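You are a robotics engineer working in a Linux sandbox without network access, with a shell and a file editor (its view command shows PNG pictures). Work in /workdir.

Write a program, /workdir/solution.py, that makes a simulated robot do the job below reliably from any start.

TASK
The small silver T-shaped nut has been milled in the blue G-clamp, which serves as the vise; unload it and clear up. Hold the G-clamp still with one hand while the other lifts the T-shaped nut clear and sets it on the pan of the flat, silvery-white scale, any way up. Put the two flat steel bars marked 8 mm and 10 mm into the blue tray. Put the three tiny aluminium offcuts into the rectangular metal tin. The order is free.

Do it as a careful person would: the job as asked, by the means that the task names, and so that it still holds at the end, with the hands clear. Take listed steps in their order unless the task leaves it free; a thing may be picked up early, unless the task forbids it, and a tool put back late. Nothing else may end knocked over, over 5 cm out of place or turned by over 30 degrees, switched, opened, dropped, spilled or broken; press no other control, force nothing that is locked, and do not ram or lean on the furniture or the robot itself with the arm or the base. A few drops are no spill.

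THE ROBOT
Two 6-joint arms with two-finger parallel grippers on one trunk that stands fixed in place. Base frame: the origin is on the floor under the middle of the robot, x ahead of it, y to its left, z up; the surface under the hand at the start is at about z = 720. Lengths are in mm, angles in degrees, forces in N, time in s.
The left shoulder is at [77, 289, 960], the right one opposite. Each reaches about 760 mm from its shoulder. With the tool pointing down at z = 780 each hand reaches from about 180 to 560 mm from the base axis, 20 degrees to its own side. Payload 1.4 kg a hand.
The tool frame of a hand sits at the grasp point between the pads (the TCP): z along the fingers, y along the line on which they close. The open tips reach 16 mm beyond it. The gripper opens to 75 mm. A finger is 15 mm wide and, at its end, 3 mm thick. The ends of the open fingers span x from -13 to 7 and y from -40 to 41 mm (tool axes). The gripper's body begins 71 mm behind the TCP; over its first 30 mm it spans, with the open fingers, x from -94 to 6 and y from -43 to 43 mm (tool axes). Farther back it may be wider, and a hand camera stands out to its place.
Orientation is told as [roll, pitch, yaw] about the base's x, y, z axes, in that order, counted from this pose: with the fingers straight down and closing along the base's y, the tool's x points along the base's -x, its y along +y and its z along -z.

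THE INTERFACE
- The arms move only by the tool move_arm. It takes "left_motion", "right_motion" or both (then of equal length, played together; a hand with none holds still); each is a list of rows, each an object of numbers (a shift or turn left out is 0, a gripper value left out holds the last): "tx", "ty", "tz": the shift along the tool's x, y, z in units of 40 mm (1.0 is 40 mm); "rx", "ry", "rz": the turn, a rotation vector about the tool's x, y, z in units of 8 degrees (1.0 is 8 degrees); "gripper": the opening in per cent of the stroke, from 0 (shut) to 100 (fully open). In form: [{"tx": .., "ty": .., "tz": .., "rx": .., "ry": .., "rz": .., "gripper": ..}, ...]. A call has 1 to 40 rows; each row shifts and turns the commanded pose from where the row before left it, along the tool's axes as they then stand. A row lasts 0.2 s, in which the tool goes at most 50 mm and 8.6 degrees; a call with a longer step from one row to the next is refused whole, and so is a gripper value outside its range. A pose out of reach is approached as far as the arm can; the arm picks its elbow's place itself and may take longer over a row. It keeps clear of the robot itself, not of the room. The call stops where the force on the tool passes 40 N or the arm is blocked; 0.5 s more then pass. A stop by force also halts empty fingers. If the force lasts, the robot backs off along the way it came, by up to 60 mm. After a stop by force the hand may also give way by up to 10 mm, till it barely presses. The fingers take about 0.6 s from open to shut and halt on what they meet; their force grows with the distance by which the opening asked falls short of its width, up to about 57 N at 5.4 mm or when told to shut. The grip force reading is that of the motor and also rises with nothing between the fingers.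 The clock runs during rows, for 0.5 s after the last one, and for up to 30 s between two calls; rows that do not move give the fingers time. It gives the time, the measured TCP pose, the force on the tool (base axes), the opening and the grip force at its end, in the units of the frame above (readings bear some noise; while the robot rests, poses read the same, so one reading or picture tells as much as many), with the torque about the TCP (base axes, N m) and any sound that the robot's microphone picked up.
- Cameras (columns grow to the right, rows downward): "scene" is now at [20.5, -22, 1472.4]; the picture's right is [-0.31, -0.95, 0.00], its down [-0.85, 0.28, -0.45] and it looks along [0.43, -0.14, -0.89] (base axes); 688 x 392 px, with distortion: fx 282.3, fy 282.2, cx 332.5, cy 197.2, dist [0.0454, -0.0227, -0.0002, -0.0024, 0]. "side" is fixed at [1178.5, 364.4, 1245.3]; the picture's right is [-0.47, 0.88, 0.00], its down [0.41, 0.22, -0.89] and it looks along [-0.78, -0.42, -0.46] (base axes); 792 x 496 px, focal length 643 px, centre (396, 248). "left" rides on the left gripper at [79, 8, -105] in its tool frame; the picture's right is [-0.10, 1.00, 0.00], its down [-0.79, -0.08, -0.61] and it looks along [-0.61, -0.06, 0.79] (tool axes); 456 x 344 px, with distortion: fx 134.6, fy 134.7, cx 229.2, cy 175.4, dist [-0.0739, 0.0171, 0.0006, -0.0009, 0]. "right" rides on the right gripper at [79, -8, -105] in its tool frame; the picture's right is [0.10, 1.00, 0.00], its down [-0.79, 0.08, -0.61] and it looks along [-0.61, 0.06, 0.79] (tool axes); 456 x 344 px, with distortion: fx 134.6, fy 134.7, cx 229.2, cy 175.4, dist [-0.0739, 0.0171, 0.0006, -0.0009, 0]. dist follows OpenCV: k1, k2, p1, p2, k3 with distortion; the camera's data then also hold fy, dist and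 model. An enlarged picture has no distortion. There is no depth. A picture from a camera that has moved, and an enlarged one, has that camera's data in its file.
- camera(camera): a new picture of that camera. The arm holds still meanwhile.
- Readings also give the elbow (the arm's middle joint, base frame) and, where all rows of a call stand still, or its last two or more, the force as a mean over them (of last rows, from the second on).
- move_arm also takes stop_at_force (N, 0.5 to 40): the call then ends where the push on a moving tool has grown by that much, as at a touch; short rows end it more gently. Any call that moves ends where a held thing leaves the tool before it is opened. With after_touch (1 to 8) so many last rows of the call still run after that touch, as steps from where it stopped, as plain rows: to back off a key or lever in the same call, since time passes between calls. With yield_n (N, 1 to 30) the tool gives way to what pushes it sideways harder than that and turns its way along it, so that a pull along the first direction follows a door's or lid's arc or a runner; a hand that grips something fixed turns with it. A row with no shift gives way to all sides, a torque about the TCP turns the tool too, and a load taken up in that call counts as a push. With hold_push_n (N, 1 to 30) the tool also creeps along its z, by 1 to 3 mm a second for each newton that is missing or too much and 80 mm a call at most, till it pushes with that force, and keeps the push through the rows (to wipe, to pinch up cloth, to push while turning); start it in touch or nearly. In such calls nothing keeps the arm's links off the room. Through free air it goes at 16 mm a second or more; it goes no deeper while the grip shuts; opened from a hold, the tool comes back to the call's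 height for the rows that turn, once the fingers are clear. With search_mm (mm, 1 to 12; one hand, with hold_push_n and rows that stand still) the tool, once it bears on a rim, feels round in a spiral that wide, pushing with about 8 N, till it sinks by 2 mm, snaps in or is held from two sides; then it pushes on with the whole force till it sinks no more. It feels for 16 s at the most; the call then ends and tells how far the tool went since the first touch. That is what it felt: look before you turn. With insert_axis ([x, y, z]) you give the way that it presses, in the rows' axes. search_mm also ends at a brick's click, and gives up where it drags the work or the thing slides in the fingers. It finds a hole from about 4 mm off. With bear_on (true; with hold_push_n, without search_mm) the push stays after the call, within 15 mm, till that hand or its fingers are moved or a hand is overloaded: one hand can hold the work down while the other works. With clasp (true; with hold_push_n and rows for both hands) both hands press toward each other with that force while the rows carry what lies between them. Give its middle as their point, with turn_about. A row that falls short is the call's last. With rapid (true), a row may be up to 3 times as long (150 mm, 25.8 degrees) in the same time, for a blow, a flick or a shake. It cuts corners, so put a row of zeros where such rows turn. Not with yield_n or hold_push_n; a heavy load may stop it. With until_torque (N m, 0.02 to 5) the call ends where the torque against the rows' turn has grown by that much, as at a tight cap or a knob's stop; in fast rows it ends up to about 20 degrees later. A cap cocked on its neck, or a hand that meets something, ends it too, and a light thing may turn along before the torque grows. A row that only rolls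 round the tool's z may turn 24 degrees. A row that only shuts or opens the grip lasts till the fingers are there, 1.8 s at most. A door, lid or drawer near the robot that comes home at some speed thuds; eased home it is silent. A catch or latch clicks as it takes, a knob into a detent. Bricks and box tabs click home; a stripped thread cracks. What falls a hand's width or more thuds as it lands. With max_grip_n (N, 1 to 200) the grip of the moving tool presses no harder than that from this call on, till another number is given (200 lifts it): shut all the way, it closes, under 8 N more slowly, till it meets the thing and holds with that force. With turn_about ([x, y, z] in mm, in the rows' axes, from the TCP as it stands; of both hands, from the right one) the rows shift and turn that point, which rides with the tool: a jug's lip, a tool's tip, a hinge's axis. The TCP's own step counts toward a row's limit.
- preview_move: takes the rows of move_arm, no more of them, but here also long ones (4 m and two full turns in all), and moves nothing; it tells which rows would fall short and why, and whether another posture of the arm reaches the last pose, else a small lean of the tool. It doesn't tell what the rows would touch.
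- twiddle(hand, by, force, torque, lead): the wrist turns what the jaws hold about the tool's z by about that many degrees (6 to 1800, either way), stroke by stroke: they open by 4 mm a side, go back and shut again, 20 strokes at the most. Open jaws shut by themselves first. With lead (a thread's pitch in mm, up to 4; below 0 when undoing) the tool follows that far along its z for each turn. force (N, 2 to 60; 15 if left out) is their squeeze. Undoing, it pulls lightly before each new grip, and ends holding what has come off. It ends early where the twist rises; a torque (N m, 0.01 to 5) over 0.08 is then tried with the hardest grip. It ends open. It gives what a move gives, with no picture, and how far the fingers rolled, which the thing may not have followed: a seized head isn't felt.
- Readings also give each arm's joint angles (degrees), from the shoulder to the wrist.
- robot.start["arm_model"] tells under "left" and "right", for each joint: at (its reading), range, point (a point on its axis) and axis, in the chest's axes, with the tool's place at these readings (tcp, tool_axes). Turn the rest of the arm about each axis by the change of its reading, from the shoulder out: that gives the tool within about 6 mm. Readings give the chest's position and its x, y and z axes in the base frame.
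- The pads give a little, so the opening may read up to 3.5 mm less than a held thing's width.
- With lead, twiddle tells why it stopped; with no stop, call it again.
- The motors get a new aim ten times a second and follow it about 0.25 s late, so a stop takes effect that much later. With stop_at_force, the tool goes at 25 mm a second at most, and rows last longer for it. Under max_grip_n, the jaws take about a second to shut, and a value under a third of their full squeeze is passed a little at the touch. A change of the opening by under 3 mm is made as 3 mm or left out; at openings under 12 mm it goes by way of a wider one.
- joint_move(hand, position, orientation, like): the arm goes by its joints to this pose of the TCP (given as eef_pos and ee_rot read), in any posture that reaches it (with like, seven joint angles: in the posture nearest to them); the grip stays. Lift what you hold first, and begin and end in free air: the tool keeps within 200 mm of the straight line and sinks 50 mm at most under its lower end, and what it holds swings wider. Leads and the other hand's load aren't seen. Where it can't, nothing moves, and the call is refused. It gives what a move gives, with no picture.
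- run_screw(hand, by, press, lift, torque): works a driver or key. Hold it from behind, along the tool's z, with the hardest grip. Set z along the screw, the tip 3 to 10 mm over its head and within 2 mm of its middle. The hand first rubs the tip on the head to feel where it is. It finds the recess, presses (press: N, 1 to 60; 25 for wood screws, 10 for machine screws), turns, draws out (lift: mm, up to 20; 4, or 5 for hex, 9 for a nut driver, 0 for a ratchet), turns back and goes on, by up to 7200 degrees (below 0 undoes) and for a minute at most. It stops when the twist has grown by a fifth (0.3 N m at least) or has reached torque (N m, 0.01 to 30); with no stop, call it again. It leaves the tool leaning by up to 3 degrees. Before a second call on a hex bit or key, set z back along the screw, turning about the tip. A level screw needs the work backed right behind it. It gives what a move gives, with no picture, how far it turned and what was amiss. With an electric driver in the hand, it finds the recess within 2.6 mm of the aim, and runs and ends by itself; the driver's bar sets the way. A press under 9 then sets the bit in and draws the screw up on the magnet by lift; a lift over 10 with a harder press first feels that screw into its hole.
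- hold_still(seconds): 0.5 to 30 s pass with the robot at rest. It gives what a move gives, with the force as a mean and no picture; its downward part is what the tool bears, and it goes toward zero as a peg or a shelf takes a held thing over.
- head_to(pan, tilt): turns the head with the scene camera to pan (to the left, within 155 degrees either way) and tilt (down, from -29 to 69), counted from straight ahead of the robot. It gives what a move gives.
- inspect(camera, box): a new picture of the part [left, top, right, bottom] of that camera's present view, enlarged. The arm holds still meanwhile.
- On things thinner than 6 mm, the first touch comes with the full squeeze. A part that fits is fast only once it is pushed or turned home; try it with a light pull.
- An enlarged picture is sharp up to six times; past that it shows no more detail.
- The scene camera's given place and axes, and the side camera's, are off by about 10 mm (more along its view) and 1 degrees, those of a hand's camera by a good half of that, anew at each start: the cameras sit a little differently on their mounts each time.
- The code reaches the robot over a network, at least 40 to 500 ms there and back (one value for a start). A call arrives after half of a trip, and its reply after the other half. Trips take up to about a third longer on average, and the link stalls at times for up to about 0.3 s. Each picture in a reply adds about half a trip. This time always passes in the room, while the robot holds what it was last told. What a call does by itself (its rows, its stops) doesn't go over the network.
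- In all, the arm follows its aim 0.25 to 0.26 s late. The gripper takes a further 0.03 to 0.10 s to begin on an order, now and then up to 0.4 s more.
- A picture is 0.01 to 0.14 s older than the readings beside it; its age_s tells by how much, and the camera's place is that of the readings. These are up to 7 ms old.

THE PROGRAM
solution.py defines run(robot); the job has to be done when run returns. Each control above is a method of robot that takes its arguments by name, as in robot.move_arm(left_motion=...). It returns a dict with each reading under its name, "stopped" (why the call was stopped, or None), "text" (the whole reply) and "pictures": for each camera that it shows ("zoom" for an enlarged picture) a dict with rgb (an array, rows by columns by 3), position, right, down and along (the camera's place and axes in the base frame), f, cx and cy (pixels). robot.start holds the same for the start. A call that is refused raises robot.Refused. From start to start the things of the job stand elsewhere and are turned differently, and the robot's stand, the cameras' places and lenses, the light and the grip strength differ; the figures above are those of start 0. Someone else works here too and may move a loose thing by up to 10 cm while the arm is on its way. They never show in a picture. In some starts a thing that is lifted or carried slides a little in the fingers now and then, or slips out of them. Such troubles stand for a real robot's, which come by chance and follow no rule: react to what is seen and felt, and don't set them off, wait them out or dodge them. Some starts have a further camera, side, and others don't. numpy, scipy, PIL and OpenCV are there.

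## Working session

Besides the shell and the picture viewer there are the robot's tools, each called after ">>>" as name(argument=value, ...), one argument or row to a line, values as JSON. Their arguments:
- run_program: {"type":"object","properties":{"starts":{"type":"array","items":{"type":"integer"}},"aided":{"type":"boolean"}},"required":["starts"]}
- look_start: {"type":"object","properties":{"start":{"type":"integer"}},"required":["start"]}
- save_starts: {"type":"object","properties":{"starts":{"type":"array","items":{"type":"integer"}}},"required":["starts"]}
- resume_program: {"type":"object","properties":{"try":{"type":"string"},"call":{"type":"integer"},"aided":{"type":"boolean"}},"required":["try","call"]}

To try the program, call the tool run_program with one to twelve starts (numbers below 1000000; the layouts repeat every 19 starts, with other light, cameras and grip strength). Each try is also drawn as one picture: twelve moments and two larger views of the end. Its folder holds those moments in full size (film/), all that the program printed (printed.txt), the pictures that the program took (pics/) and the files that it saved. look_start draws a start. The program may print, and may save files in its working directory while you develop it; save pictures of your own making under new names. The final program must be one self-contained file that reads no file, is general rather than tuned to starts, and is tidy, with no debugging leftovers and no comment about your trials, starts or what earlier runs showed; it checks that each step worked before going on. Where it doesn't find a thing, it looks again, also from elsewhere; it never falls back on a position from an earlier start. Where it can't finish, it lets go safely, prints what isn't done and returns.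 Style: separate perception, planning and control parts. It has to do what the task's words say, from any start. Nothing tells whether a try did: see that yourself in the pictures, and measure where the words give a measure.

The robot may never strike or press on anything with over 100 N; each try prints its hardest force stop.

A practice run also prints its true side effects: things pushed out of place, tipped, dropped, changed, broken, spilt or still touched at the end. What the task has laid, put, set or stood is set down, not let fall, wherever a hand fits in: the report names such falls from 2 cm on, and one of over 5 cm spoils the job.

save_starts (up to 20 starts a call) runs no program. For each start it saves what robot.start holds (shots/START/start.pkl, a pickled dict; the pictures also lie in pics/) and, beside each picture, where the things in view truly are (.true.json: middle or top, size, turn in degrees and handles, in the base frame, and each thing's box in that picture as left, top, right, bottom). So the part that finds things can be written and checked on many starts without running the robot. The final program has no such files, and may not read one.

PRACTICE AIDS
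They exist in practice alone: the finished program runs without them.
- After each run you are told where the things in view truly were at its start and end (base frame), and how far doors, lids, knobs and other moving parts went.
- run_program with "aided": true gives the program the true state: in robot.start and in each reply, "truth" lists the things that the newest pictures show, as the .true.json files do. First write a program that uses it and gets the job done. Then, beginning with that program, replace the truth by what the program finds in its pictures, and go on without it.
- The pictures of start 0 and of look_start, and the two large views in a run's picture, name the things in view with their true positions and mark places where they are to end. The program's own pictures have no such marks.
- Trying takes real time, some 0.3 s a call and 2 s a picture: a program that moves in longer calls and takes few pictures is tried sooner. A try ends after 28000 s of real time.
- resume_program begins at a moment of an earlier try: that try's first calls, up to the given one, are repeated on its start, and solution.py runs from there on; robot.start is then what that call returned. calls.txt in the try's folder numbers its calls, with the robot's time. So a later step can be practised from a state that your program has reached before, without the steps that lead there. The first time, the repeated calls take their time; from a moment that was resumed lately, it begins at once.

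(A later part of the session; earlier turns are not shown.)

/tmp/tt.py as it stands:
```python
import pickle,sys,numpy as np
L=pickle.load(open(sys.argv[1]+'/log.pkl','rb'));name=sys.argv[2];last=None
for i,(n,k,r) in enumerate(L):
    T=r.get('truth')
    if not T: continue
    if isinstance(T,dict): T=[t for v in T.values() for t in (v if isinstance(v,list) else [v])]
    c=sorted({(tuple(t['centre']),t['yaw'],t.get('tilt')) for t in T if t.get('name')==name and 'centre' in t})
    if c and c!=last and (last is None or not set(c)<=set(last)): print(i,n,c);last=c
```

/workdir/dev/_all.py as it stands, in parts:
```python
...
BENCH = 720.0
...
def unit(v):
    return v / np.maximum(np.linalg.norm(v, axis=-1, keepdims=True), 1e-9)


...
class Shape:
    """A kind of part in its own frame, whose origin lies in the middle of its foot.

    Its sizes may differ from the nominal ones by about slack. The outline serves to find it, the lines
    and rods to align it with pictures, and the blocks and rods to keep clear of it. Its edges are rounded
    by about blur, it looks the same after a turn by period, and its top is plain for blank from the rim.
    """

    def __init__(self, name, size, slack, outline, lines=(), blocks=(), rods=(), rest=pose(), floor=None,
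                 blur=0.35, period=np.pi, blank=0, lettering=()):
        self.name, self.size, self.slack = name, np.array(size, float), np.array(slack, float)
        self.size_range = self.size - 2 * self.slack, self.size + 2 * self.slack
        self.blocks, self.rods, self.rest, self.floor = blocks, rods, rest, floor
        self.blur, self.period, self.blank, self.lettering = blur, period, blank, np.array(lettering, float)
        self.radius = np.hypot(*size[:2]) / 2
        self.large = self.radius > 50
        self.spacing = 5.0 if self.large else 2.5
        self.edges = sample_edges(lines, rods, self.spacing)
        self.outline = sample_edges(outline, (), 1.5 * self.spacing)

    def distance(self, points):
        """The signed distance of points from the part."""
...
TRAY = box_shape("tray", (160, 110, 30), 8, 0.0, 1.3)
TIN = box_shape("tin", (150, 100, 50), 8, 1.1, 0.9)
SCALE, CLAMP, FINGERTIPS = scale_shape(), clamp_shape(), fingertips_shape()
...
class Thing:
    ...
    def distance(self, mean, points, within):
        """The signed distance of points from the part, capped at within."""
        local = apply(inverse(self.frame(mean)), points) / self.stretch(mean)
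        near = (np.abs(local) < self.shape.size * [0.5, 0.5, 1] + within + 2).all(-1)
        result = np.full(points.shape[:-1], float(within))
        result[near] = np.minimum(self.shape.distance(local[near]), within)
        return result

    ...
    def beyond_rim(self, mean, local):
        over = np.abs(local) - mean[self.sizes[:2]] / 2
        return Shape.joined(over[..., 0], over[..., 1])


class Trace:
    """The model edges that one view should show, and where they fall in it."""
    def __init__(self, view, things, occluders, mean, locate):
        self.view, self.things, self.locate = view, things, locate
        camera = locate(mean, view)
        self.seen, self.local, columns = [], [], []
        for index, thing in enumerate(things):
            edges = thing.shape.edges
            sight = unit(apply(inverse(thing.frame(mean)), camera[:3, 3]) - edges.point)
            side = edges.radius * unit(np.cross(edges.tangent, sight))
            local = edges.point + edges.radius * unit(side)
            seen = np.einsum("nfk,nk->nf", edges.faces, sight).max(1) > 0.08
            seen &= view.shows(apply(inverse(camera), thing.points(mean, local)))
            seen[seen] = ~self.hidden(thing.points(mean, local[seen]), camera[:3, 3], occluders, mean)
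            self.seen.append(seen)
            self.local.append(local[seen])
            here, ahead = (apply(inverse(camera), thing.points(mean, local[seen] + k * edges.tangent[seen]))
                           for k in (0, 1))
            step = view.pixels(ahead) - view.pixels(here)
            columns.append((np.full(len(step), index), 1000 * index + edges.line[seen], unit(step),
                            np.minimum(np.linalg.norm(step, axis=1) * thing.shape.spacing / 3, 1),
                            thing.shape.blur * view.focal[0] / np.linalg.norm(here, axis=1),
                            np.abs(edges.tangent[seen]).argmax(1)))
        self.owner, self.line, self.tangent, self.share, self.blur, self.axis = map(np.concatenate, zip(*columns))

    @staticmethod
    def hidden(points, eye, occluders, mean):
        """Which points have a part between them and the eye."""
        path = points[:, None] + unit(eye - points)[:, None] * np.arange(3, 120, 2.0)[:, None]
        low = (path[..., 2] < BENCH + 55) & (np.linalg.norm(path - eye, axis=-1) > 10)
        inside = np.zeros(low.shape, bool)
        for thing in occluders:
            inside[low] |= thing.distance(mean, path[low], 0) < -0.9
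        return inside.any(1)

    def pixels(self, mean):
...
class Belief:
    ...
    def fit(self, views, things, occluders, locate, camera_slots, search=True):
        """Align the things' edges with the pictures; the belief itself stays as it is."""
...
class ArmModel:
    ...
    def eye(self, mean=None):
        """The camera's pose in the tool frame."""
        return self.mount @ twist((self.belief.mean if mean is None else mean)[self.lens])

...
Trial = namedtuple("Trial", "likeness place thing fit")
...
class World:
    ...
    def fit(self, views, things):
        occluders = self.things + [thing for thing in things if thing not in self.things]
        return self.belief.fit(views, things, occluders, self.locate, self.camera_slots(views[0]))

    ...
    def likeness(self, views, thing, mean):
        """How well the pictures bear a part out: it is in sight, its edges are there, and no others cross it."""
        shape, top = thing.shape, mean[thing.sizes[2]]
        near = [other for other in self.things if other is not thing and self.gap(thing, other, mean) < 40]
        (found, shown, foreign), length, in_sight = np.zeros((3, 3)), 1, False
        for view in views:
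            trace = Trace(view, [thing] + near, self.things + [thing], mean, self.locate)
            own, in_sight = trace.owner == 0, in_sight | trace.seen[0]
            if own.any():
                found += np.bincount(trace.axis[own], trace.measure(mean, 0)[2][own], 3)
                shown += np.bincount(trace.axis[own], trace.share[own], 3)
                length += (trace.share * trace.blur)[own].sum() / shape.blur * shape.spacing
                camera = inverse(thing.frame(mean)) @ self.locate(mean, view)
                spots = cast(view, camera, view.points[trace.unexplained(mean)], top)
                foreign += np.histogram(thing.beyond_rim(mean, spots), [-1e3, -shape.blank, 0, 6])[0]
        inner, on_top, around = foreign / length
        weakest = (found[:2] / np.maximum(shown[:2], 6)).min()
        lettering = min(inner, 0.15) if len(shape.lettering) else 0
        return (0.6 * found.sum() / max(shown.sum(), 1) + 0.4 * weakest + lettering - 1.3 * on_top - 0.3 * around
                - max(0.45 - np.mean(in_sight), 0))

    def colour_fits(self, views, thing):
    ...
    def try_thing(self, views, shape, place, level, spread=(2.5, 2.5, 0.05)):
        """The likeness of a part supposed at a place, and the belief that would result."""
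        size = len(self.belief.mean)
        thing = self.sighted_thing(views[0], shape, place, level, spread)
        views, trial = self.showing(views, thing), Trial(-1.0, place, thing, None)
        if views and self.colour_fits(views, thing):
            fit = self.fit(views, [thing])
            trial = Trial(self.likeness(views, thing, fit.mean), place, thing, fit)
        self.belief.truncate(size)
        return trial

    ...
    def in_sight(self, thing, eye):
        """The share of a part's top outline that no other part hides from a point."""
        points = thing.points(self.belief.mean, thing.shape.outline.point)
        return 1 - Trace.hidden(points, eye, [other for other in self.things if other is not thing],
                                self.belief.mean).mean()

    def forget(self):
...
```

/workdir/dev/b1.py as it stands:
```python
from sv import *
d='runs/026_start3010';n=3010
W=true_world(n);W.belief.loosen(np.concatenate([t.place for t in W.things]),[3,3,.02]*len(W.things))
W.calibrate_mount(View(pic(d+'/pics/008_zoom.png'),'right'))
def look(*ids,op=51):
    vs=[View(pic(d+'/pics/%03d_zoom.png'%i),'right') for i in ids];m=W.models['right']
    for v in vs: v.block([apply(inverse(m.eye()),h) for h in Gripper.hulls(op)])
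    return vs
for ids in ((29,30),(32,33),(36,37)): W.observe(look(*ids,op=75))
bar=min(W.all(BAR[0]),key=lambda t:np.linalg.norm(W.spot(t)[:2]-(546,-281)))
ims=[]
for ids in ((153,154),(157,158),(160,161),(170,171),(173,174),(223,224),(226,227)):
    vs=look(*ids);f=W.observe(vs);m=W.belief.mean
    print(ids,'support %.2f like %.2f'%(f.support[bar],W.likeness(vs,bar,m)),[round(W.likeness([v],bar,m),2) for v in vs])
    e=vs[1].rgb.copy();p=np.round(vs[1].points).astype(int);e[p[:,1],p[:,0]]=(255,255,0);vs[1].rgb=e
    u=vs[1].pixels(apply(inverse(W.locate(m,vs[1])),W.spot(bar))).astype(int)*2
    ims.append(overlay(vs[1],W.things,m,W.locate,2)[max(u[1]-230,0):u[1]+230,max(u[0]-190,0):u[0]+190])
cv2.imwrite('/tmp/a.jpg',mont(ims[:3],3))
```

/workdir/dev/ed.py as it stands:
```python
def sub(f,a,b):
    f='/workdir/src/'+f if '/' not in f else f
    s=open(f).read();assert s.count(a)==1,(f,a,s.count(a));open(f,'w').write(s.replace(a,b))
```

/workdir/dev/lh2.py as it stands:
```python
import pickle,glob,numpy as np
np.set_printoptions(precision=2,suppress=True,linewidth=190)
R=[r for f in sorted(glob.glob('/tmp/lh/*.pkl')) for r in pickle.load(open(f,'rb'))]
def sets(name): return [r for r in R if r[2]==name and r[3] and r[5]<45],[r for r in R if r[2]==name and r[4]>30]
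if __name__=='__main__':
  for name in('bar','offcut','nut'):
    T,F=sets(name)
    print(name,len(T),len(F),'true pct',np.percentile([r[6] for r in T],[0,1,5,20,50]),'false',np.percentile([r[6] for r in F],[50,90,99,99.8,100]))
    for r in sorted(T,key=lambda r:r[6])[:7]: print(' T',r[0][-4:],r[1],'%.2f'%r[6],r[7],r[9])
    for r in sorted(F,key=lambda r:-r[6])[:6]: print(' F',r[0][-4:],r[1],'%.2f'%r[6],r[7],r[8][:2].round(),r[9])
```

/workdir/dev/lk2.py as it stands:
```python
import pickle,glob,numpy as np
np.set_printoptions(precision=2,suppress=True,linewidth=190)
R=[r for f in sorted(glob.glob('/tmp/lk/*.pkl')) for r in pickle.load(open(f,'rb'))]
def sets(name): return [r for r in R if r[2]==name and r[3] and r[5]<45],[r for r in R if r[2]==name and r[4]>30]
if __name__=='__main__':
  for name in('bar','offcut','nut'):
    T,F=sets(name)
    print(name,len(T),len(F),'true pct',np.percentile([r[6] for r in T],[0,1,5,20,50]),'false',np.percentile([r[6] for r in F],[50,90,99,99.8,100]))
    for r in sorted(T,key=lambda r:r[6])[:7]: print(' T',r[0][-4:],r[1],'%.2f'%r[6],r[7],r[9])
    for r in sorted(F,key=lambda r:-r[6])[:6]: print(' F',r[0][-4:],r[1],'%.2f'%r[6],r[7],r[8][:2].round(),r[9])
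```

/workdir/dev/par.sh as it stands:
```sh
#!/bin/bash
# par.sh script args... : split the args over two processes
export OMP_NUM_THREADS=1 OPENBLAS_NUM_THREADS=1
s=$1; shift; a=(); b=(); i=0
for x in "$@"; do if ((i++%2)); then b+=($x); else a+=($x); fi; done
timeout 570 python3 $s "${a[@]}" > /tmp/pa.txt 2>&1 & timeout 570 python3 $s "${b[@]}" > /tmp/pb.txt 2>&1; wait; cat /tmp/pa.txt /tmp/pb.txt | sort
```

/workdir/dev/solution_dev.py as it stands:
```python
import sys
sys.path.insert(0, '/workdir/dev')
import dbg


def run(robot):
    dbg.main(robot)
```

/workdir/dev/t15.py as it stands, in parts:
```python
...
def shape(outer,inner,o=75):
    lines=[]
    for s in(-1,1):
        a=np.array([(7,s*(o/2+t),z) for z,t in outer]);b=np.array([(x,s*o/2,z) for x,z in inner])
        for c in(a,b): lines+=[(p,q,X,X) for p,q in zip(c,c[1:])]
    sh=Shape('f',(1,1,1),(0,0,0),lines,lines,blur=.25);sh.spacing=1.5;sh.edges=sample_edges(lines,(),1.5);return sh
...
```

View /tmp/a.jpg

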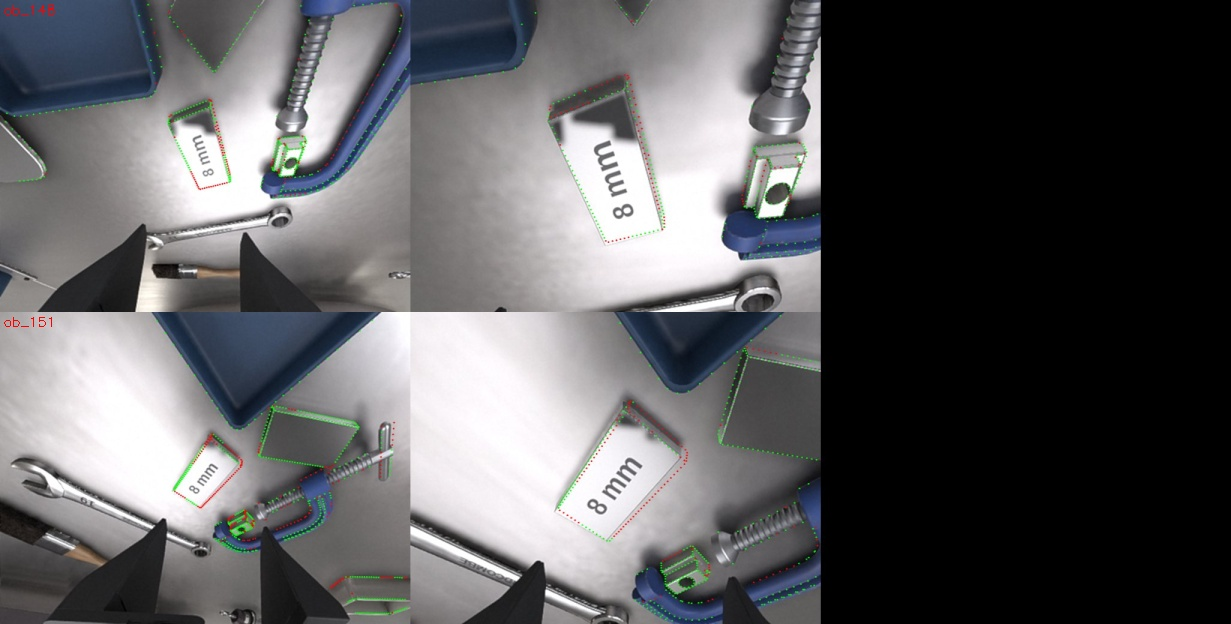

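```bash
cd /workdir; cat > /tmp/e.py <<'E'
import sys; sys.path.insert(0,'dev')
from ed import sub
A,B,C,D,P,F,G=['src/'+n+'.py' for n in 'a_geometry b_view c_belief d_world e_plan f_control g_job'.split()]
sub(A,"self.blur, self.period, self.blank, self.lettering = blur, period, blank, np.array(lettering, float)",
      "self.blur, self.period, self.blank, self.lettering = blur, period, blank, np.reshape(lettering, (-1, 3))")
sub(A,'''    by about blur, it looks the same after a turn by period, and its top is plain for blank from the rim.
''','''    by about blur, it looks the same after a turn by period, its top is plain for blank from the rim, and
    lettering holds points along a text that it may bear.
''')
sub(D,'''        """How well the pictures bear a part out: it is in sight, its edges are there, and no others cross it."""
''','''        """How well the pictures bear a part out: its edges and lettering are there, and no other edges cross it."""
''')
sub(D,'''                foreign += np.histogram(thing.beyond_rim(mean, spots), [-1e3, -shape.blank, 0, 6])[0]
        inner, on_top, around = foreign / length
        weakest = (found[:2] / np.maximum(shown[:2], 6)).min()
        lettering = min(inner, 0.15) if len(shape.lettering) else 0
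        return (0.6 * found.sum() / max(shown.sum(), 1) + 0.4 * weakest + lettering - 1.3 * on_top - 0.3 * around
                - max(0.45 - np.mean(in_sight), 0))
''','''                foreign[:2] += np.histogram(thing.beyond_rim(mean, spots), [-shape.blank, 0, 6])[0]
                foreign[2] += (np.linalg.norm(spots[:, None] - shape.lettering[:, :2], axis=-1) < 6.5).any(1).sum()
        on_top, around, lettering = foreign / length
        weakest = (found[:2] / np.maximum(shown[:2], 6)).min()
        return (0.6 * found.sum() / max(shown.sum(), 1) + 0.4 * weakest + 0.8 * min(lettering, 0.45)
                - 1.3 * on_top - 0.3 * around - max(0.45 - np.mean(in_sight), 0))

    def intrusion(self, thing, mean):
        """How deep a flat-lying part would reach into a neighbour, or into the wall of the box that it lies in."""
        points, depths = thing.points(mean, thing.shape.outline.point), [0.0]
        for other in self.things:
            outside = other.outside(mean, points)
            if other.level == thing.level and CLAMP not in (thing.shape, other.shape):
                depths.append(-outside.min())
            elif other.shape in (TRAY, TIN) and outside.min() < 0 and thing.level > BENCH:
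                depths.append(outside.max() + 2)
        return max(depths)
''')
sub(D,'''            trial = Trial(self.likeness(views, thing, fit.mean), place, thing, fit)
''','''            overlap = max(self.intrusion(thing, fit.mean) - 2, 0)
            trial = Trial(self.likeness(views, thing, fit.mean) - 0.1 * overlap, place, thing, fit)
''')
E
python3 /tmp/e.py; mv /tmp/lh /tmp/lh0; mkdir /tmp/lh; bash dev/par.sh dev/lh.py runs/026_start* runs/025_start* runs/022_start* runs/021_start* runs/020_start* runs/019_start* runs/024_start* | tail -5;  python3 dev/lh2.py | cut -c1-120 | head -22
```

```text
bar 100 243 true pct [0.68 0.79 0.9  1.03 1.13] false [0.28 0.47 0.62 0.8  0.87]
 T 2033 0 0.68 [0.53 0.46 0.24 0.   0.04 0.24 0.   0.04 0.23 0.75] 720.0
 T 3002 0 0.80 [0.64 0.59 0.24 0.   0.01 0.24 0.   0.01 0.23 0.75] 720.0
 T 2003 0 0.80 [0.55 0.3  0.46 0.   0.   0.46 0.   0.   0.44 0.71] 720.0
 T 3010 0 0.83 [0.64 0.31 0.62 0.03 0.01 0.62 0.   0.   0.59 0.7 ] 720.0
 T 2019 0 0.86 [0.72 0.38 0.77 0.   0.29 0.76 0.   0.   0.77 0.58] 720.0
 T 2011 0 0.90 [0.62 0.49 0.54 0.   0.09 0.54 0.   0.09 0.54 0.75] 720.0
 T 2008 0 0.94 [0.71 0.54 0.4  0.   0.07 0.4  0.   0.05 0.4  0.75] 720.0
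 F 2040 0 0.87 [0.87 0.92 0.16 0.05 0.08 0.04 0.03 0.03 0.09 0.52] [593. 322.] 720.0
 F 3003 0 0.72 [0.69 0.71 0.46 0.15 0.19 0.46 0.15 0.11 0.34 0.58] [397.  48.] 720.0
 F 2037 0 0.62 [0.76 0.71 0.4  0.15 0.33 0.23 0.09 0.2  0.23 0.61] [ 809. -687.] 720.0
 F 3005 0 0.61 [0.68 0.65 0.31 0.1  0.36 0.21 0.04 0.27 0.22 0.75] [ 804. -676.] 720.0
 F 2018 0 0.59 [0.78 0.78 0.34 0.2  0.33 0.25 0.13 0.24 0.2  0.58] [ 829. -686.] 720.0
 F 2023 0 0.58 [0.64 0.69 0.64 0.25 0.06 0.37 0.12 0.03 0.36 0.58] [ 811. -698.] 720.0
offcut 145 290 true pct [0.73 0.74 0.79 0.86 0.91] false [0.23 0.46 0.61 0.67 0.68]
 T 2018 0 0.73 [0.75 0.71 0.   0.   0.   0.   0.   0.   0.   0.75] 720.0
 T 2043 0 0.74 [0.78 0.67 0.   0.   0.   0.   0.   0.   0.02 0.75] 720.0
 T 2021 0 0.75 [0.79 0.69 0.   0.   0.   0.   0.   0.   0.   0.75] 720.0
 T 2019 0 0.77 [0.78 0.74 0.   0.   0.   0.   0.   0.   0.   0.75] 720.0
 T 3010 0 0.77 [0.81 0.71 0.   0.   0.   0.   0.   0.   0.01 0.75] 720.0
 T 2003 0 0.77 [0.85 0.67 0.   0.   0.   0.   0.   0.   0.01 0.75] 720.0
 T 3002 0 0.79 [0.83 0.73 0.   0.   0.02 0.   0.   0.02 0.   0.75] 720.0
```

```bash
cd /workdir; cat > /tmp/e.py <<'E'
import sys; sys.path.insert(0,'dev')
from ed import sub
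A,B,C,D,P,F,G=['src/'+n+'.py' for n in 'a_geometry b_view c_belief d_world e_plan f_control g_job'.split()]
sub(C,'''    def hidden(points, eye, occluders, mean):
        """Which points have a part between them and the eye."""
        path = points[:, None] + unit(eye - points)[:, None] * np.arange(3, 120, 2.0)[:, None]
        low = (path[..., 2] < BENCH + 55) & (np.linalg.norm(path - eye, axis=-1) > 10)
        inside = np.zeros(low.shape, bool)
        for thing in occluders:
            inside[low] |= thing.distance(mean, path[low], 0) < -0.9
        return inside.any(1)
''','''    def hidden(owner, points, eye, occluders, mean):
        """Which points of a part have a part between them and the eye; its rounded edges lie a little inside it."""
        steps = np.arange(1, 120, 2.0)
        path = points[:, None] + unit(eye - points)[:, None] * steps[:, None]
        low = (path[..., 2] < BENCH + 55) & (np.linalg.norm(path - eye, axis=-1) > 10)
        inside = np.zeros(low.shape, bool)
        for thing in occluders:
            tested = low & (steps > 2) if thing is owner else low
            inside[tested] |= thing.distance(mean, path[tested], 0) < -0.9
        return inside.any(1)
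''')
sub(C,"~self.hidden(thing.points(mean, local[seen]), camera","~self.hidden(thing, thing.points(mean, local[seen]), camera")
sub(D,'''        return 1 - Trace.hidden(points, eye, [other for other in self.things if other is not thing],
                                self.belief.mean).mean()
''','''        others = [other for other in self.things if other is not thing]
        return 1 - Trace.hidden(thing, points, eye, others, self.belief.mean).mean()
''')
sub(D,"- 0.1 * overlap","- 0.2 * overlap")
E
python3 /tmp/e.py; rm /tmp/lh/025_start2040.pkl /tmp/lh/026_start3003.pkl;  python3 dev/lh.py runs/025_start2040 runs/026_start3003;  python3 dev/lh2.py | cut -c1-120 | sed -n 9,12p; mv /tmp/lk /tmp/lk0; mkdir /tmp/lk; bash dev/par.sh dev/lk.py runs/025_start* runs/022_start* runs/021_start* runs/020_start* | wc -l
```

```text
 F 2040 0 0.74 [0.94 0.93 0.24 0.09 0.37 0.05 0.05 0.04 0.14 0.38] [594. 323.] 720.0
 F 3003 0 0.72 [0.69 0.71 0.46 0.15 0.19 0.46 0.15 0.11 0.34 0.58] [397.  48.] 720.0
 F 2037 0 0.62 [0.76 0.71 0.4  0.15 0.33 0.23 0.09 0.2  0.23 0.61] [ 809. -687.] 720.0
 F 3005 0 0.61 [0.68 0.65 0.31 0.1  0.36 0.21 0.04 0.27 0.22 0.75] [ 804. -676.] 720.0
24
```

```bash
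cd /workdir; python3 dev/lk2.py | cut -c1-120 | grep -v "^ [TF].*xx" | awk '/^[a-z]/{n=0} {n++} n<5||(n>8&&n<13)'; python3 dev/b1.py | cut -c1-40
```

```text
bar 110 2575 true pct [0.14 0.34 0.79 0.94 1.08] false [-0.35  0.26  0.45  0.54  0.67]
 T 2026 146 0.14 [0.43 0.21 0.41 0.27 0.3  0.39 0.19 0.19 0.3  0.58] 720.0
 T 2026 112 0.33 [0.52 0.32 0.45 0.21 0.28 0.42 0.16 0.17 0.31 0.58] 720.0
 T 2018 205 0.48 [0.71 0.48 0.51 0.35 0.12 0.51 0.27 0.04 0.44 0.58] 720.0
 F 2043 236 0.67 [0.58 0.31 0.52 0.09 0.06 0.24 0.05 0.04 0.43 0.43] [ 492. -183.] 720.0
 F 2026 43 0.65 [0.98 0.98 0.69 0.24 0.3  0.24 0.1  0.08 0.43 0.21] [347. 540.] 720.0
 F 2026 312 0.61 [0.73 0.67 0.27 0.08 0.07 0.24 0.03 0.06 0.21 0.31] [589.  97.] 724.0
 F 2018 106 0.58 [0.93 0.89 0.03 0.07 0.08 0.   0.   0.   0.   0.23] [653. 230.] 720.0
offcut 273 861 true pct [0.36 0.44 0.65 0.8  0.87] false [0.01 0.33 0.52 0.56 0.67]
 T 2020 51 0.36 [0.73 0.57 0.   0.18 0.25 0.   0.18 0.17 0.09 0.6 ] 720.0
 T 2038 84 0.37 [0.71 0.42 0.   0.12 0.23 0.   0.12 0.15 0.25 0.44] 724.0
 T 2029 112 0.40 [0.71 0.56 0.   0.18 0.04 0.   0.15 0.   0.17 0.59] 720.0
 F 2041 152 0.67 [0.79 0.62 0.   0.   0.   0.   0.   0.   0.   0.4 ] [ 419. -136.] 720.0
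 F 2018 44 0.58 [0.57 0.6  0.   0.   0.03 0.   0.   0.03 0.01 0.57] [ 478. -185.] 720.0
 F 2023 148 0.56 [0.67 0.83 0.   0.03 0.16 0.   0.03 0.16 0.01 0.36] [463.  11.] 720.0
 F 2029 172 0.54 [0.57 0.54 0.   0.   0.06 0.   0.   0.01 0.02 0.61] [440.  25.] 720.0
nut 91 559 true pct [0.61 0.63 0.69 0.77 0.81] false [0.16 0.29 0.41 0.46 0.52]
 T 2038 263 0.61 [0.72 0.61 0.04 0.05 0.   0.   0.   0.   0.04 0.55] 738.0
 T 2043 245 0.63 [0.7  0.69 0.04 0.01 0.14 0.04 0.01 0.12 0.2  0.66] 720.0
 T 2018 300 0.68 [0.77 0.69 0.02 0.02 0.11 0.02 0.02 0.07 0.06 0.72] 720.0
 F 2014 64 0.52 [0.95 0.94 0.11 0.01 0.19 0.02 0.   0.15 0.12 0.09] [612. 379.] 720.0
 F 2020 108 0.47 [0.52 0.44 0.02 0.   0.01 0.   0.   0.   0.02 0.44] [403. 110.] 724.0
 F 2043 236 0.44 [0.71 0.75 0.1  0.03 0.11 0.04 0.03 0.06 0.07 0.23] [ 408. -221.] 720.0
 F 2029 172 0.43 [0.75 0.6  0.11 0.   0.07 0.04 0.   0.07 0.05 0.22] [459. -14.] 720.0
(153, 154) support 0.87 like 0.86 [np.fl
(157, 158) support 0.87 like 0.84 [np.fl
(160, 161) support 0.82 like 0.66 [np.fl
(170, 171) support 0.82 like 0.78 [np.fl
(173, 174) support 0.89 like 0.69 [np.fl
(223, 224) support 0.90 like 1.03 [np.fl
(226, 227) support 0.94 like 1.12 [np.fl
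```

```bash
cd /workdir; cp dev/solution_dev.py solution.py
```

```text
(no output)
```

>>> run_program(
  starts=[3011,3012,3013,3014,3015,3016,3017,3018,3019],
  aided=true,
)

```text
start 3011: the program ran to its end; ended at 496 s after 283 calls; force stops 0; side effects: none; picture: runs/027_start3011/film.png
truly, at the start (base frame, mm): g clamp middle [550.0, 30.0, 733.0], turned 0.0 degrees; t-slot nut middle [602.0, 17.0, 729.0], turned -90.0 degrees; parts scale pan top [510.0, -302.0, 738.0], turned 0.0 degrees; steel parallel middle [432.0, 117.0, 725.0], turned -179.0 degrees; hardware tray middle [455.0, -111.0, 735.0], turned -168.0 degrees; steel parallel middle [612.0, -150.0, 724.0], turned -89.0 degrees; aluminium offcut middle [614.0, 298.0, 726.0], turned -151.0 degrees; offcut tin middle [502.0, 363.0, 745.0], turned 89.0 degrees; aluminium offcut middle [492.0, 242.0, 726.0], turned -164.0 degrees; aluminium offcut middle [396.0, 169.0, 726.0], turned -56.0 degrees; parts scale middle [510.0, -320.0, 729.0], turned 0.0 degrees
truly, at the end (base frame, mm): g clamp middle [549.0, 30.0, 733.0], turned 1.0 degrees; t-slot nut middle [512.0, -303.0, 747.0], turned -99.0 degrees; parts scale pan top [510.0, -302.0, 738.0], turned 0.0 degrees; steel parallel middle [423.0, -116.0, 729.0], turned 135.0 degrees; hardware tray middle [455.0, -111.0, 735.0], turned -168.0 degrees; steel parallel middle [486.0, -102.0, 728.0], turned -87.0 degrees; aluminium offcut middle [503.0, 400.0, 730.0], turned -106.0 degrees; offcut tin middle [502.0, 363.0, 745.0], turned 89.0 degrees; aluminium offcut middle [501.0, 323.0, 730.0], turned -7.0 degrees; aluminium offcut middle [498.0, 363.0, 730.0], turned 11.0 degrees
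truly, parts that move: parts scale tare button slides from 0 (shut) to 2 (open) mm: -0 at the start, -0 to -0 on the way, -0 at the end
Setback: the bar is not where it was.
Setback: the right hand missed the bar.
Setback: the right arm stopped in row 6 (right hand): the held thing left the tool; the commanded pose is now the measured one.
Done: 3 x offcut to the tin.
Done: 2 x bar to the tray.
Done: 1 x nut to the scale.

start 3012: the program ran to its end; ended at 325 s after 184 calls; force stops 0; side effects: none; picture: runs/027_start3012/film.png
truly, at the start (base frame, mm): g clamp middle [450.0, -184.0, 733.0], turned 0.0 degrees; t-slot nut middle [502.0, -197.0, 729.0], turned -90.0 degrees; parts scale pan top [410.0, -516.0, 738.0], turned 0.0 degrees; steel parallel middle [295.0, -52.0, 725.0], turned -104.0 degrees; hardware tray middle [340.0, -332.0, 735.0], turned 15.0 degrees; steel parallel middle [475.0, -336.0, 724.0], turned -65.0 degrees; aluminium offcut middle [521.0, 50.0, 726.0], turned 33.0 degrees; offcut tin middle [339.0, 226.0, 745.0], turned 110.0 degrees; aluminium offcut middle [411.0, 39.0, 726.0], turned 113.0 degrees; aluminium offcut middle [457.0, 24.0, 726.0], turned -125.0 degrees; spanner middle [610.0, -284.0, 725.0], turned -78.0 degrees; parts scale middle [410.0, -534.0, 729.0], turned 0.0 degrees
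truly, at the end (base frame, mm): g clamp middle [451.0, -185.0, 733.0], turned 0.0 degrees; t-slot nut middle [409.0, -516.0, 747.0], turned -123.0 degrees; parts scale pan top [410.0, -516.0, 738.0], turned 0.0 degrees; steel parallel middle [297.0, -337.0, 729.0], turned 103.0 degrees; hardware tray middle [340.0, -332.0, 735.0], turned 15.0 degrees; steel parallel middle [368.0, -325.0, 728.0], turned 13.0 degrees; aluminium offcut middle [341.0, 229.0, 730.0], turned -13.0 degrees; offcut tin middle [341.0, 230.0, 745.0], turned 110.0 degrees; aluminium offcut middle [359.0, 187.0, 730.0], turned 24.0 degrees; aluminium offcut middle [325.0, 268.0, 730.0], turned -152.0 degrees; parts scale middle [410.0, -534.0, 729.0], turned 0.0 degrees
truly, parts that move: parts scale tare button slides from 0 (shut) to 2 (open) mm: -0 at the start, -0 to -0 on the way, -0 at the end
Done: 3 x offcut to the tin.
Done: 2 x bar to the tray.
Done: 1 x nut to the scale.

start 3013: the program ran to its end; ended at 327 s after 185 calls; force stops 0; side effects: none; picture: runs/027_start3013/film.png
truly, at the start (base frame, mm): g clamp middle [500.0, -53.0, 733.0], turned 0.0 degrees; t-slot nut middle [552.0, -66.0, 729.0], turned -90.0 degrees; parts scale pan top [460.0, -385.0, 738.0], turned 0.0 degrees; steel parallel middle [445.0, 49.0, 725.0], turned 125.0 degrees; hardware tray middle [399.0, -185.0, 735.0], turned 173.0 degrees; steel parallel middle [559.0, -186.0, 724.0], turned -81.0 degrees; aluminium offcut middle [585.0, 114.0, 726.0], turned -140.0 degrees; offcut tin middle [470.0, 255.0, 745.0], turned -136.0 degrees; aluminium offcut middle [534.0, 31.0, 726.0], turned -35.0 degrees; aluminium offcut middle [346.0, 204.0, 726.0], turned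 -99.0 degrees; parts scale middle [460.0, -403.0, 729.0], turned 0.0 degrees; spanner middle [660.0, -153.0, 725.0], turned -78.0 degrees
truly, at the end (base frame, mm): g clamp middle [501.0, -54.0, 733.0], turned 0.0 degrees; t-slot nut middle [453.0, -384.0, 747.0], turned -104.0 degrees; parts scale pan top [460.0, -385.0, 738.0], turned 0.0 degrees; steel parallel middle [429.0, -192.0, 729.0], turned 48.0 degrees; hardware tray middle [399.0, -185.0, 735.0], turned 173.0 degrees; steel parallel middle [367.0, -179.0, 728.0], turned 54.0 degrees; aluminium offcut middle [469.0, 255.0, 730.0], turned 165.0 degrees; offcut tin middle [470.0, 255.0, 745.0], turned -136.0 degrees; aluminium offcut middle [439.0, 227.0, 730.0], turned 40.0 degrees; aluminium offcut middle [496.0, 279.0, 730.0], turned 39.0 degrees
truly, parts that move: parts scale tare button slides from 0 (shut) to 2 (open) mm: -0 at the start, -0 to -0 on the way, -0 at the end
Done: 3 x offcut to the tin.
Done: 2 x bar to the tray.
Done: 1 x nut to the scale.

start 3014: the program ran to its end; ended at 351 s after 184 calls; force stops 0; side effects: none; picture: runs/027_start3014/film.png
truly, at the start (base frame, mm): g clamp middle [527.0, 251.0, 733.0], turned 45.0 degrees; t-slot nut middle [573.0, 279.0, 729.0], turned -45.0 degrees; parts scale pan top [733.0, -12.0, 738.0], turned 45.0 degrees; steel parallel middle [401.0, 124.0, 725.0], turned -67.0 degrees; hardware tray middle [580.0, 71.0, 735.0], turned 45.0 degrees; steel parallel middle [689.0, 146.0, 724.0], turned -132.0 degrees; aluminium offcut middle [556.0, 573.0, 726.0], turned -54.0 degrees; offcut tin middle [245.0, 517.0, 745.0], turned 35.0 degrees; aluminium offcut middle [293.0, 343.0, 726.0], turned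 -80.0 degrees; aluminium offcut middle [275.0, 298.0, 726.0], turned -65.0 degrees
truly, at the end (base frame, mm): g clamp middle [524.0, 246.0, 733.0], turned 44.0 degrees; t-slot nut middle [678.0, -14.0, 747.0], turned 44.0 degrees; parts scale pan top [733.0, -12.0, 738.0], turned 45.0 degrees; steel parallel middle [549.0, 52.0, 729.0], turned -37.0 degrees; hardware tray middle [580.0, 71.0, 735.0], turned 45.0 degrees; steel parallel middle [611.0, 91.0, 728.0], turned 150.0 degrees; aluminium offcut middle [243.0, 520.0, 730.0], turned -10.0 degrees; offcut tin middle [245.0, 517.0, 745.0], turned 35.0 degrees; aluminium offcut middle [276.0, 541.0, 730.0], turned 37.0 degrees; aluminium offcut middle [214.0, 496.0, 730.0], turned 13.0 degrees; aluminium test block middle [148.0, 884.0, 740.0], turned -40.0 degrees
truly, parts that move: parts scale tare button slides from 0 (shut) to 2 (open) mm: -0 at the start, -0 to -0 on the way, -0 at the end
Done: 3 x offcut to the tin.
Done: 2 x bar to the tray.
Done: 1 x nut to the scale.

start 3015: the program ran to its end; ended at 447 s after 198 calls; force stops 0; side effects: none; picture: runs/027_start3015/film.png
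truly, at the start (base frame, mm): g clamp middle [450.0, -189.0, 733.0], turned 0.0 degrees; t-slot nut middle [502.0, -202.0, 729.0], turned -90.0 degrees; parts scale pan top [410.0, -521.0, 738.0], turned 0.0 degrees; steel parallel middle [280.0, -196.0, 725.0], turned 93.0 degrees; hardware tray middle [360.0, -354.0, 735.0], turned 0.0 degrees; steel parallel middle [479.0, -356.0, 724.0], turned 94.0 degrees; aluminium offcut middle [639.0, 9.0, 726.0], turned 159.0 degrees; offcut tin middle [493.0, 116.0, 745.0], turned 14.0 degrees; aluminium offcut middle [513.0, -8.0, 726.0], turned -17.0 degrees; aluminium offcut middle [278.0, 20.0, 726.0], turned 9.0 degrees; parts scale middle [410.0, -539.0, 729.0], turned 0.0 degrees; spanner middle [610.0, -288.0, 725.0], turned -78.0 degrees
truly, at the end (base frame, mm): g clamp middle [450.0, -189.0, 733.0], turned 0.0 degrees; t-slot nut middle [406.0, -519.0, 747.0], turned -125.0 degrees; parts scale pan top [410.0, -521.0, 738.0], turned 0.0 degrees; steel parallel middle [402.0, -303.0, 729.0], turned 87.0 degrees; hardware tray middle [366.0, -302.0, 735.0], turned -1.0 degrees; steel parallel middle [333.0, -303.0, 728.0], turned 175.0 degrees; aluminium offcut middle [496.0, 125.0, 730.0], turned 123.0 degrees; offcut tin middle [493.0, 116.0, 745.0], turned 14.0 degrees; aluminium offcut middle [535.0, 130.0, 730.0], turned 12.0 degrees; aluminium offcut middle [454.0, 108.0, 730.0], turned 176.0 degrees; parts scale middle [410.0, -539.0, 729.0], turned 0.0 degrees
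truly, parts that move: parts scale tare button slides from 0 (shut) to 2 (open) mm: -0 at the start, -0 to -0 on the way, -0 at the end
Setback: the tray is not where it was.
Done: 3 x offcut to the tin.
Done: 2 x bar to the tray.
Done: 1 x nut to the scale.

start 3016: the program ran to its end; ended at 327 s after 189 calls; force stops 0; side effects: none; picture: runs/027_start3016/film.png
truly, at the start (base frame, mm): g clamp middle [500.0, -63.0, 733.0], turned 0.0 degrees; t-slot nut middle [552.0, -76.0, 729.0], turned -90.0 degrees; parts scale pan top [460.0, -395.0, 738.0], turned 0.0 degrees; steel parallel middle [330.0, 19.0, 725.0], turned 162.0 degrees; hardware tray middle [368.0, -192.0, 735.0], turned 7.0 degrees; steel parallel middle [522.0, -213.0, 724.0], turned -42.0 degrees; aluminium offcut middle [644.0, 184.0, 726.0], turned -47.0 degrees; offcut tin middle [540.0, 386.0, 745.0], turned 26.0 degrees; aluminium offcut middle [515.0, 145.0, 726.0], turned -4.0 degrees; aluminium offcut middle [468.0, 225.0, 726.0], turned -123.0 degrees; parts scale middle [460.0, -413.0, 729.0], turned 0.0 degrees; spanner middle [660.0, -163.0, 725.0], turned -78.0 degrees; parts scale tare button middle [515.0, -499.0, 739.0], slid to -0.0 (shut 0.0, open 2.0)
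truly, at the end (base frame, mm): g clamp middle [502.0, -64.0, 733.0], turned 2.0 degrees; t-slot nut middle [460.0, -393.0, 747.0], turned -108.0 degrees; parts scale pan top [460.0, -395.0, 738.0], turned 0.0 degrees; steel parallel middle [327.0, -196.0, 729.0], turned 93.0 degrees; hardware tray middle [368.0, -192.0, 735.0], turned 7.0 degrees; steel parallel middle [398.0, -190.0, 728.0], turned 7.0 degrees; aluminium offcut middle [544.0, 384.0, 730.0], turned 15.0 degrees; offcut tin middle [540.0, 386.0, 745.0], turned 26.0 degrees; aluminium offcut middle [577.0, 404.0, 730.0], turned 27.0 degrees; aluminium offcut middle [504.0, 369.0, 730.0], turned -65.0 degrees
truly, parts that move: parts scale tare button slides from 0 (shut) to 2 (open) mm: -0 at the start, -0 to -0 on the way, -0 at the end
Done: 3 x offcut to the tin.
Done: 2 x bar to the tray.
Done: 1 x nut to the scale.

start 3017: the program ran to its end; ended at 637 s after 280 calls; force stops 0; side effects: none; picture: runs/027_start3017/film.png
truly, at the start (base frame, mm): g clamp middle [500.0, 26.0, 733.0], turned 0.0 degrees; t-slot nut middle [552.0, 13.0, 729.0], turned -90.0 degrees; parts scale pan top [460.0, -306.0, 738.0], turned 0.0 degrees; steel parallel middle [353.0, 140.0, 725.0], turned -80.0 degrees; hardware tray middle [410.0, -139.0, 735.0], turned 0.0 degrees; steel parallel middle [555.0, -80.0, 724.0], turned -42.0 degrees; aluminium offcut middle [664.0, 237.0, 726.0], turned 101.0 degrees; offcut tin middle [364.0, 321.0, 745.0], turned 66.0 degrees; aluminium offcut middle [511.0, 129.0, 726.0], turned 77.0 degrees; aluminium offcut middle [552.0, 128.0, 726.0], turned 43.0 degrees; parts scale middle [460.0, -324.0, 729.0], turned 0.0 degrees
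truly, at the end (base frame, mm): g clamp middle [500.0, 16.0, 733.0], turned -1.0 degrees; t-slot nut middle [465.0, -308.0, 747.0], turned -92.0 degrees; parts scale pan top [460.0, -306.0, 738.0], turned 0.0 degrees; steel parallel middle [377.0, -136.0, 729.0], turned -70.0 degrees; hardware tray middle [410.0, -139.0, 735.0], turned 0.0 degrees; steel parallel middle [443.0, -139.0, 728.0], turned -62.0 degrees; aluminium offcut middle [385.0, 365.0, 730.0], turned 155.0 degrees; offcut tin middle [364.0, 321.0, 745.0], turned 66.0 degrees; aluminium offcut middle [365.0, 320.0, 730.0], turned 89.0 degrees; aluminium offcut middle [347.0, 285.0, 730.0], turned 149.0 degrees
truly, parts that move: parts scale tare button slides from 0 (shut) to 2 (open) mm: -0 at the start, -0 to -0 on the way, -0 at the end
Setback: the right arm stopped in row 6 (right hand): the held thing left the tool; the commanded pose is now the measured one.
Setback: the right hand missed the nut.
Done: 3 x offcut to the tin.
Done: 2 x bar to the tray.
Done: 1 x nut to the scale.

start 3018: the program ran to its end; ended at 377 s after 217 calls; force stops 0; side effects: none; picture: runs/027_start3018/film.png
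truly, at the start (base frame, mm): g clamp middle [500.0, -64.0, 733.0], turned 0.0 degrees; t-slot nut middle [552.0, -77.0, 729.0], turned -90.0 degrees; parts scale pan top [460.0, -396.0, 738.0], turned 0.0 degrees; steel parallel middle [345.0, -117.0, 725.0], turned 114.0 degrees; hardware tray middle [410.0, -229.0, 735.0], turned 0.0 degrees; steel parallel middle [562.0, -249.0, 724.0], turned 133.0 degrees; aluminium offcut middle [654.0, 194.0, 726.0], turned -108.0 degrees; offcut tin middle [536.0, 244.0, 745.0], turned -73.0 degrees; aluminium offcut middle [507.0, 26.0, 726.0], turned -27.0 degrees; aluminium offcut middle [407.0, 208.0, 726.0], turned -42.0 degrees; parts scale middle [460.0, -414.0, 729.0], turned 0.0 degrees; spanner middle [660.0, -164.0, 725.0], turned -78.0 degrees
truly, at the end (base frame, mm): g clamp middle [500.0, -65.0, 733.0], turned 0.0 degrees; t-slot nut middle [461.0, -397.0, 747.0], turned -104.0 degrees; parts scale pan top [460.0, -396.0, 738.0], turned 0.0 degrees; steel parallel middle [372.0, -229.0, 729.0], turned -87.0 degrees; hardware tray middle [410.0, -229.0, 735.0], turned 0.0 degrees; steel parallel middle [443.0, -228.0, 728.0], turned -180.0 degrees; aluminium offcut middle [553.0, 204.0, 730.0], turned -156.0 degrees; offcut tin middle [536.0, 244.0, 745.0], turned -73.0 degrees; aluminium offcut middle [535.0, 246.0, 730.0], turned -8.0 degrees; aluminium offcut middle [526.0, 284.0, 730.0], turned -161.0 degrees
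truly, parts that move: parts scale tare button slides from 0 (shut) to 2 (open) mm: -0 at the start, -0 to -0 on the way, -0 at the end
Setback: the bar is not where it was.
Done: 3 x offcut to the tin.
Done: 2 x bar to the tray.
Done: 1 x nut to the scale.

start 3019: the program ran to its end; ended at 352 s after 184 calls; force stops 0; side effects: none; picture: runs/027_start3019/film.png
truly, at the start (base frame, mm): g clamp middle [450.0, -133.0, 733.0], turned 0.0 degrees; t-slot nut middle [502.0, -146.0, 729.0], turned -90.0 degrees; parts scale pan top [410.0, -465.0, 738.0], turned 0.0 degrees; steel parallel middle [281.0, -73.0, 725.0], turned 55.0 degrees; hardware tray middle [360.0, -298.0, 735.0], turned 0.0 degrees; steel parallel middle [492.0, -303.0, 724.0], turned 27.0 degrees; aluminium offcut middle [570.0, 102.0, 726.0], turned -153.0 degrees; offcut tin middle [403.0, 213.0, 745.0], turned 105.0 degrees; aluminium offcut middle [354.0, 83.0, 726.0], turned 107.0 degrees; aluminium offcut middle [268.0, 1.0, 726.0], turned -70.0 degrees; parts scale middle [410.0, -483.0, 729.0], turned 0.0 degrees; spanner middle [610.0, -233.0, 725.0], turned -78.0 degrees; parts scale tare button middle [465.0, -569.0, 739.0], slid to -0.0 (shut 0.0, open 2.0)
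truly, at the end (base frame, mm): g clamp middle [450.0, -134.0, 733.0], turned 1.0 degrees; t-slot nut middle [414.0, -467.0, 747.0], turned -117.0 degrees; parts scale pan top [410.0, -465.0, 738.0], turned 0.0 degrees; steel parallel middle [324.0, -296.0, 729.0], turned 91.0 degrees; hardware tray middle [360.0, -298.0, 735.0], turned 0.0 degrees; steel parallel middle [390.0, -295.0, 728.0], turned 2.0 degrees; aluminium offcut middle [389.0, 254.0, 730.0], turned 113.0 degrees; offcut tin middle [405.0, 213.0, 745.0], turned 106.0 degrees; aluminium offcut middle [405.0, 214.0, 730.0], turned 162.0 degrees; aluminium offcut middle [410.0, 178.0, 730.0], turned 17.0 degrees; parts scale middle [410.0, -483.0, 729.0], turned 0.0 degrees
truly, parts that move: parts scale tare button slides from 0 (shut) to 2 (open) mm: -0 at the start, -0 to -0 on the way, -0 at the end
Done: 3 x offcut to the tin.
Done: 2 x bar to the tray.
Done: 1 x nut to the scale.
```

```bash
cd /workdir; grep -B22 -A3 "missed the bar" runs/027_start3011/dbg.txt | cut -c1-200 | grep -v "admit scene [stc]"; python3 /tmp/tt.py runs/027_start3011 'steel parallel' | cut -c1-120| head -8
```

```text
[153 232s] admit scene nut want 1 cands 0.86 0.39 0.31 0.28 -> [609.  19.](7.5 1.6 0°)
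[153 232s] admit scene bar want 1 cands 1.01 0.44 0.24 0.21 -> [ 671. -225.](5.9 1.5 -0°)
[154 253s]  travel right to [ 638.6 -235.   834.4] err [2.4 0.4 1.6] open 61.9
[156 253s] observe right scale 1.00/67(8.1 -2.5 0°) bar 0.93/216(4.1 0.8 0°)
[156 253s] verify bar  True (3.9 0.8 0°) rise 0 tilt 0
[156 253s] TAKE bar right c16.9 l-43 r-5 s-31 m14 o75 w34
[157 260s]  travel right to [ 665.  -231.3  813.6] err [ 1.4  0.5 -0.1] open 74.9
[159 260s] observe right scale 0.06/33(4.3 -3.6 0°) tray 0.79/38(1.4 -1.1 1°) clamp 0.76/118(1.5 -0.7 0°) tin 0.85/53(-0.9 1.4 0°) nut 0.80/43(1.9 0.2 0°) bar 0.84/263(1.0 -0.5 0°) offcut 0.00/5(-1.1 
[159 260s] elsewhere scale False
[160 264s]   step right to [ 662.1 -232.5  766.6] err [5.1 1.2 6.3] ang 1.0 open 74.9
[161 264s] observe right tray 0.36/6(1.1 -1.2 1°) clamp 0.75/63(1.1 -0.7 0°) tin 0.82/23(-1.2 1.3 0°) nut 0.88/57(1.6 0.1 -0°) bar 0.75/128(0.9 -0.6 0°) scale 0.00/14(4.0 -3.7 0°)
[161 264s] elsewhere scale False
[162 266s]   step right to [ 662.  -232.6  757.6] err [2.3 0.7 0.5] ang 0.5 open 74.9
[163 267s]   step right to [ 661.1 -232.9  748.4] err [-0.9  0.3 -2.5] ang 0.3 open 74.9
[164 269s]   step right to [ 661.8 -232.9  742.4] err [ 3.1 -0.1  1.1] ang 0.7 open 74.9
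[165 270s]   step right to [ 660.7 -232.7  741.6] err [ 3.8 -0.2  4.1] ang 0.6 open 74.9
[166 272s]   step right to [ 659.7 -232.6  740.4] err [2.4 0.4 2.7] ang 0.5 open 74.9
[167 273s] grip right 0 -> 0.0 force 39.7
[168 274s] grip right 51 -> 50.5 force 0.1
[168 274s] PRINT Setback: the right hand missed the bar.
[168 274s]  park right
[169 283s]  travel right to [  42.4 -560.9 1000.4] err [ 0.8 -0.5  0.4] open 50.5
0 start [((432.0, 117.0, 725.0), -179.0, 0), ((612.0, -150.0, 724.0), -89.0, 0)]
113 move_arm [((432.0, 116.0, 725.0), -179.0, 0), ((612.0, -150.0, 724.0), -89.0, 0)]
114 move_arm [((425.0, 120.0, 789.0), -179.0, 2), ((612.0, -150.0, 724.0), -89.0, 0)]
115 move_arm [((418.0, -110.0, 792.0), 135.0, 3), ((612.0, -150.0, 724.0), -89.0, 0)]
117 move_arm [((419.0, -111.0, 766.0), 135.0, 2), ((612.0, -150.0, 724.0), -89.0, 0)]
118 move_arm [((422.0, -115.0, 741.0), 134.0, 1), ((612.0, -150.0, 724.0), -89.0, 0)]
119 move_arm [((423.0, -116.0, 732.0), 135.0, 1), ((612.0, -150.0, 724.0), -89.0, 0)]
120 move_arm [((423.0, -116.0, 730.0), 135.0, 1), ((612.0, -150.0, 724.0), -89.0, 0)]
```

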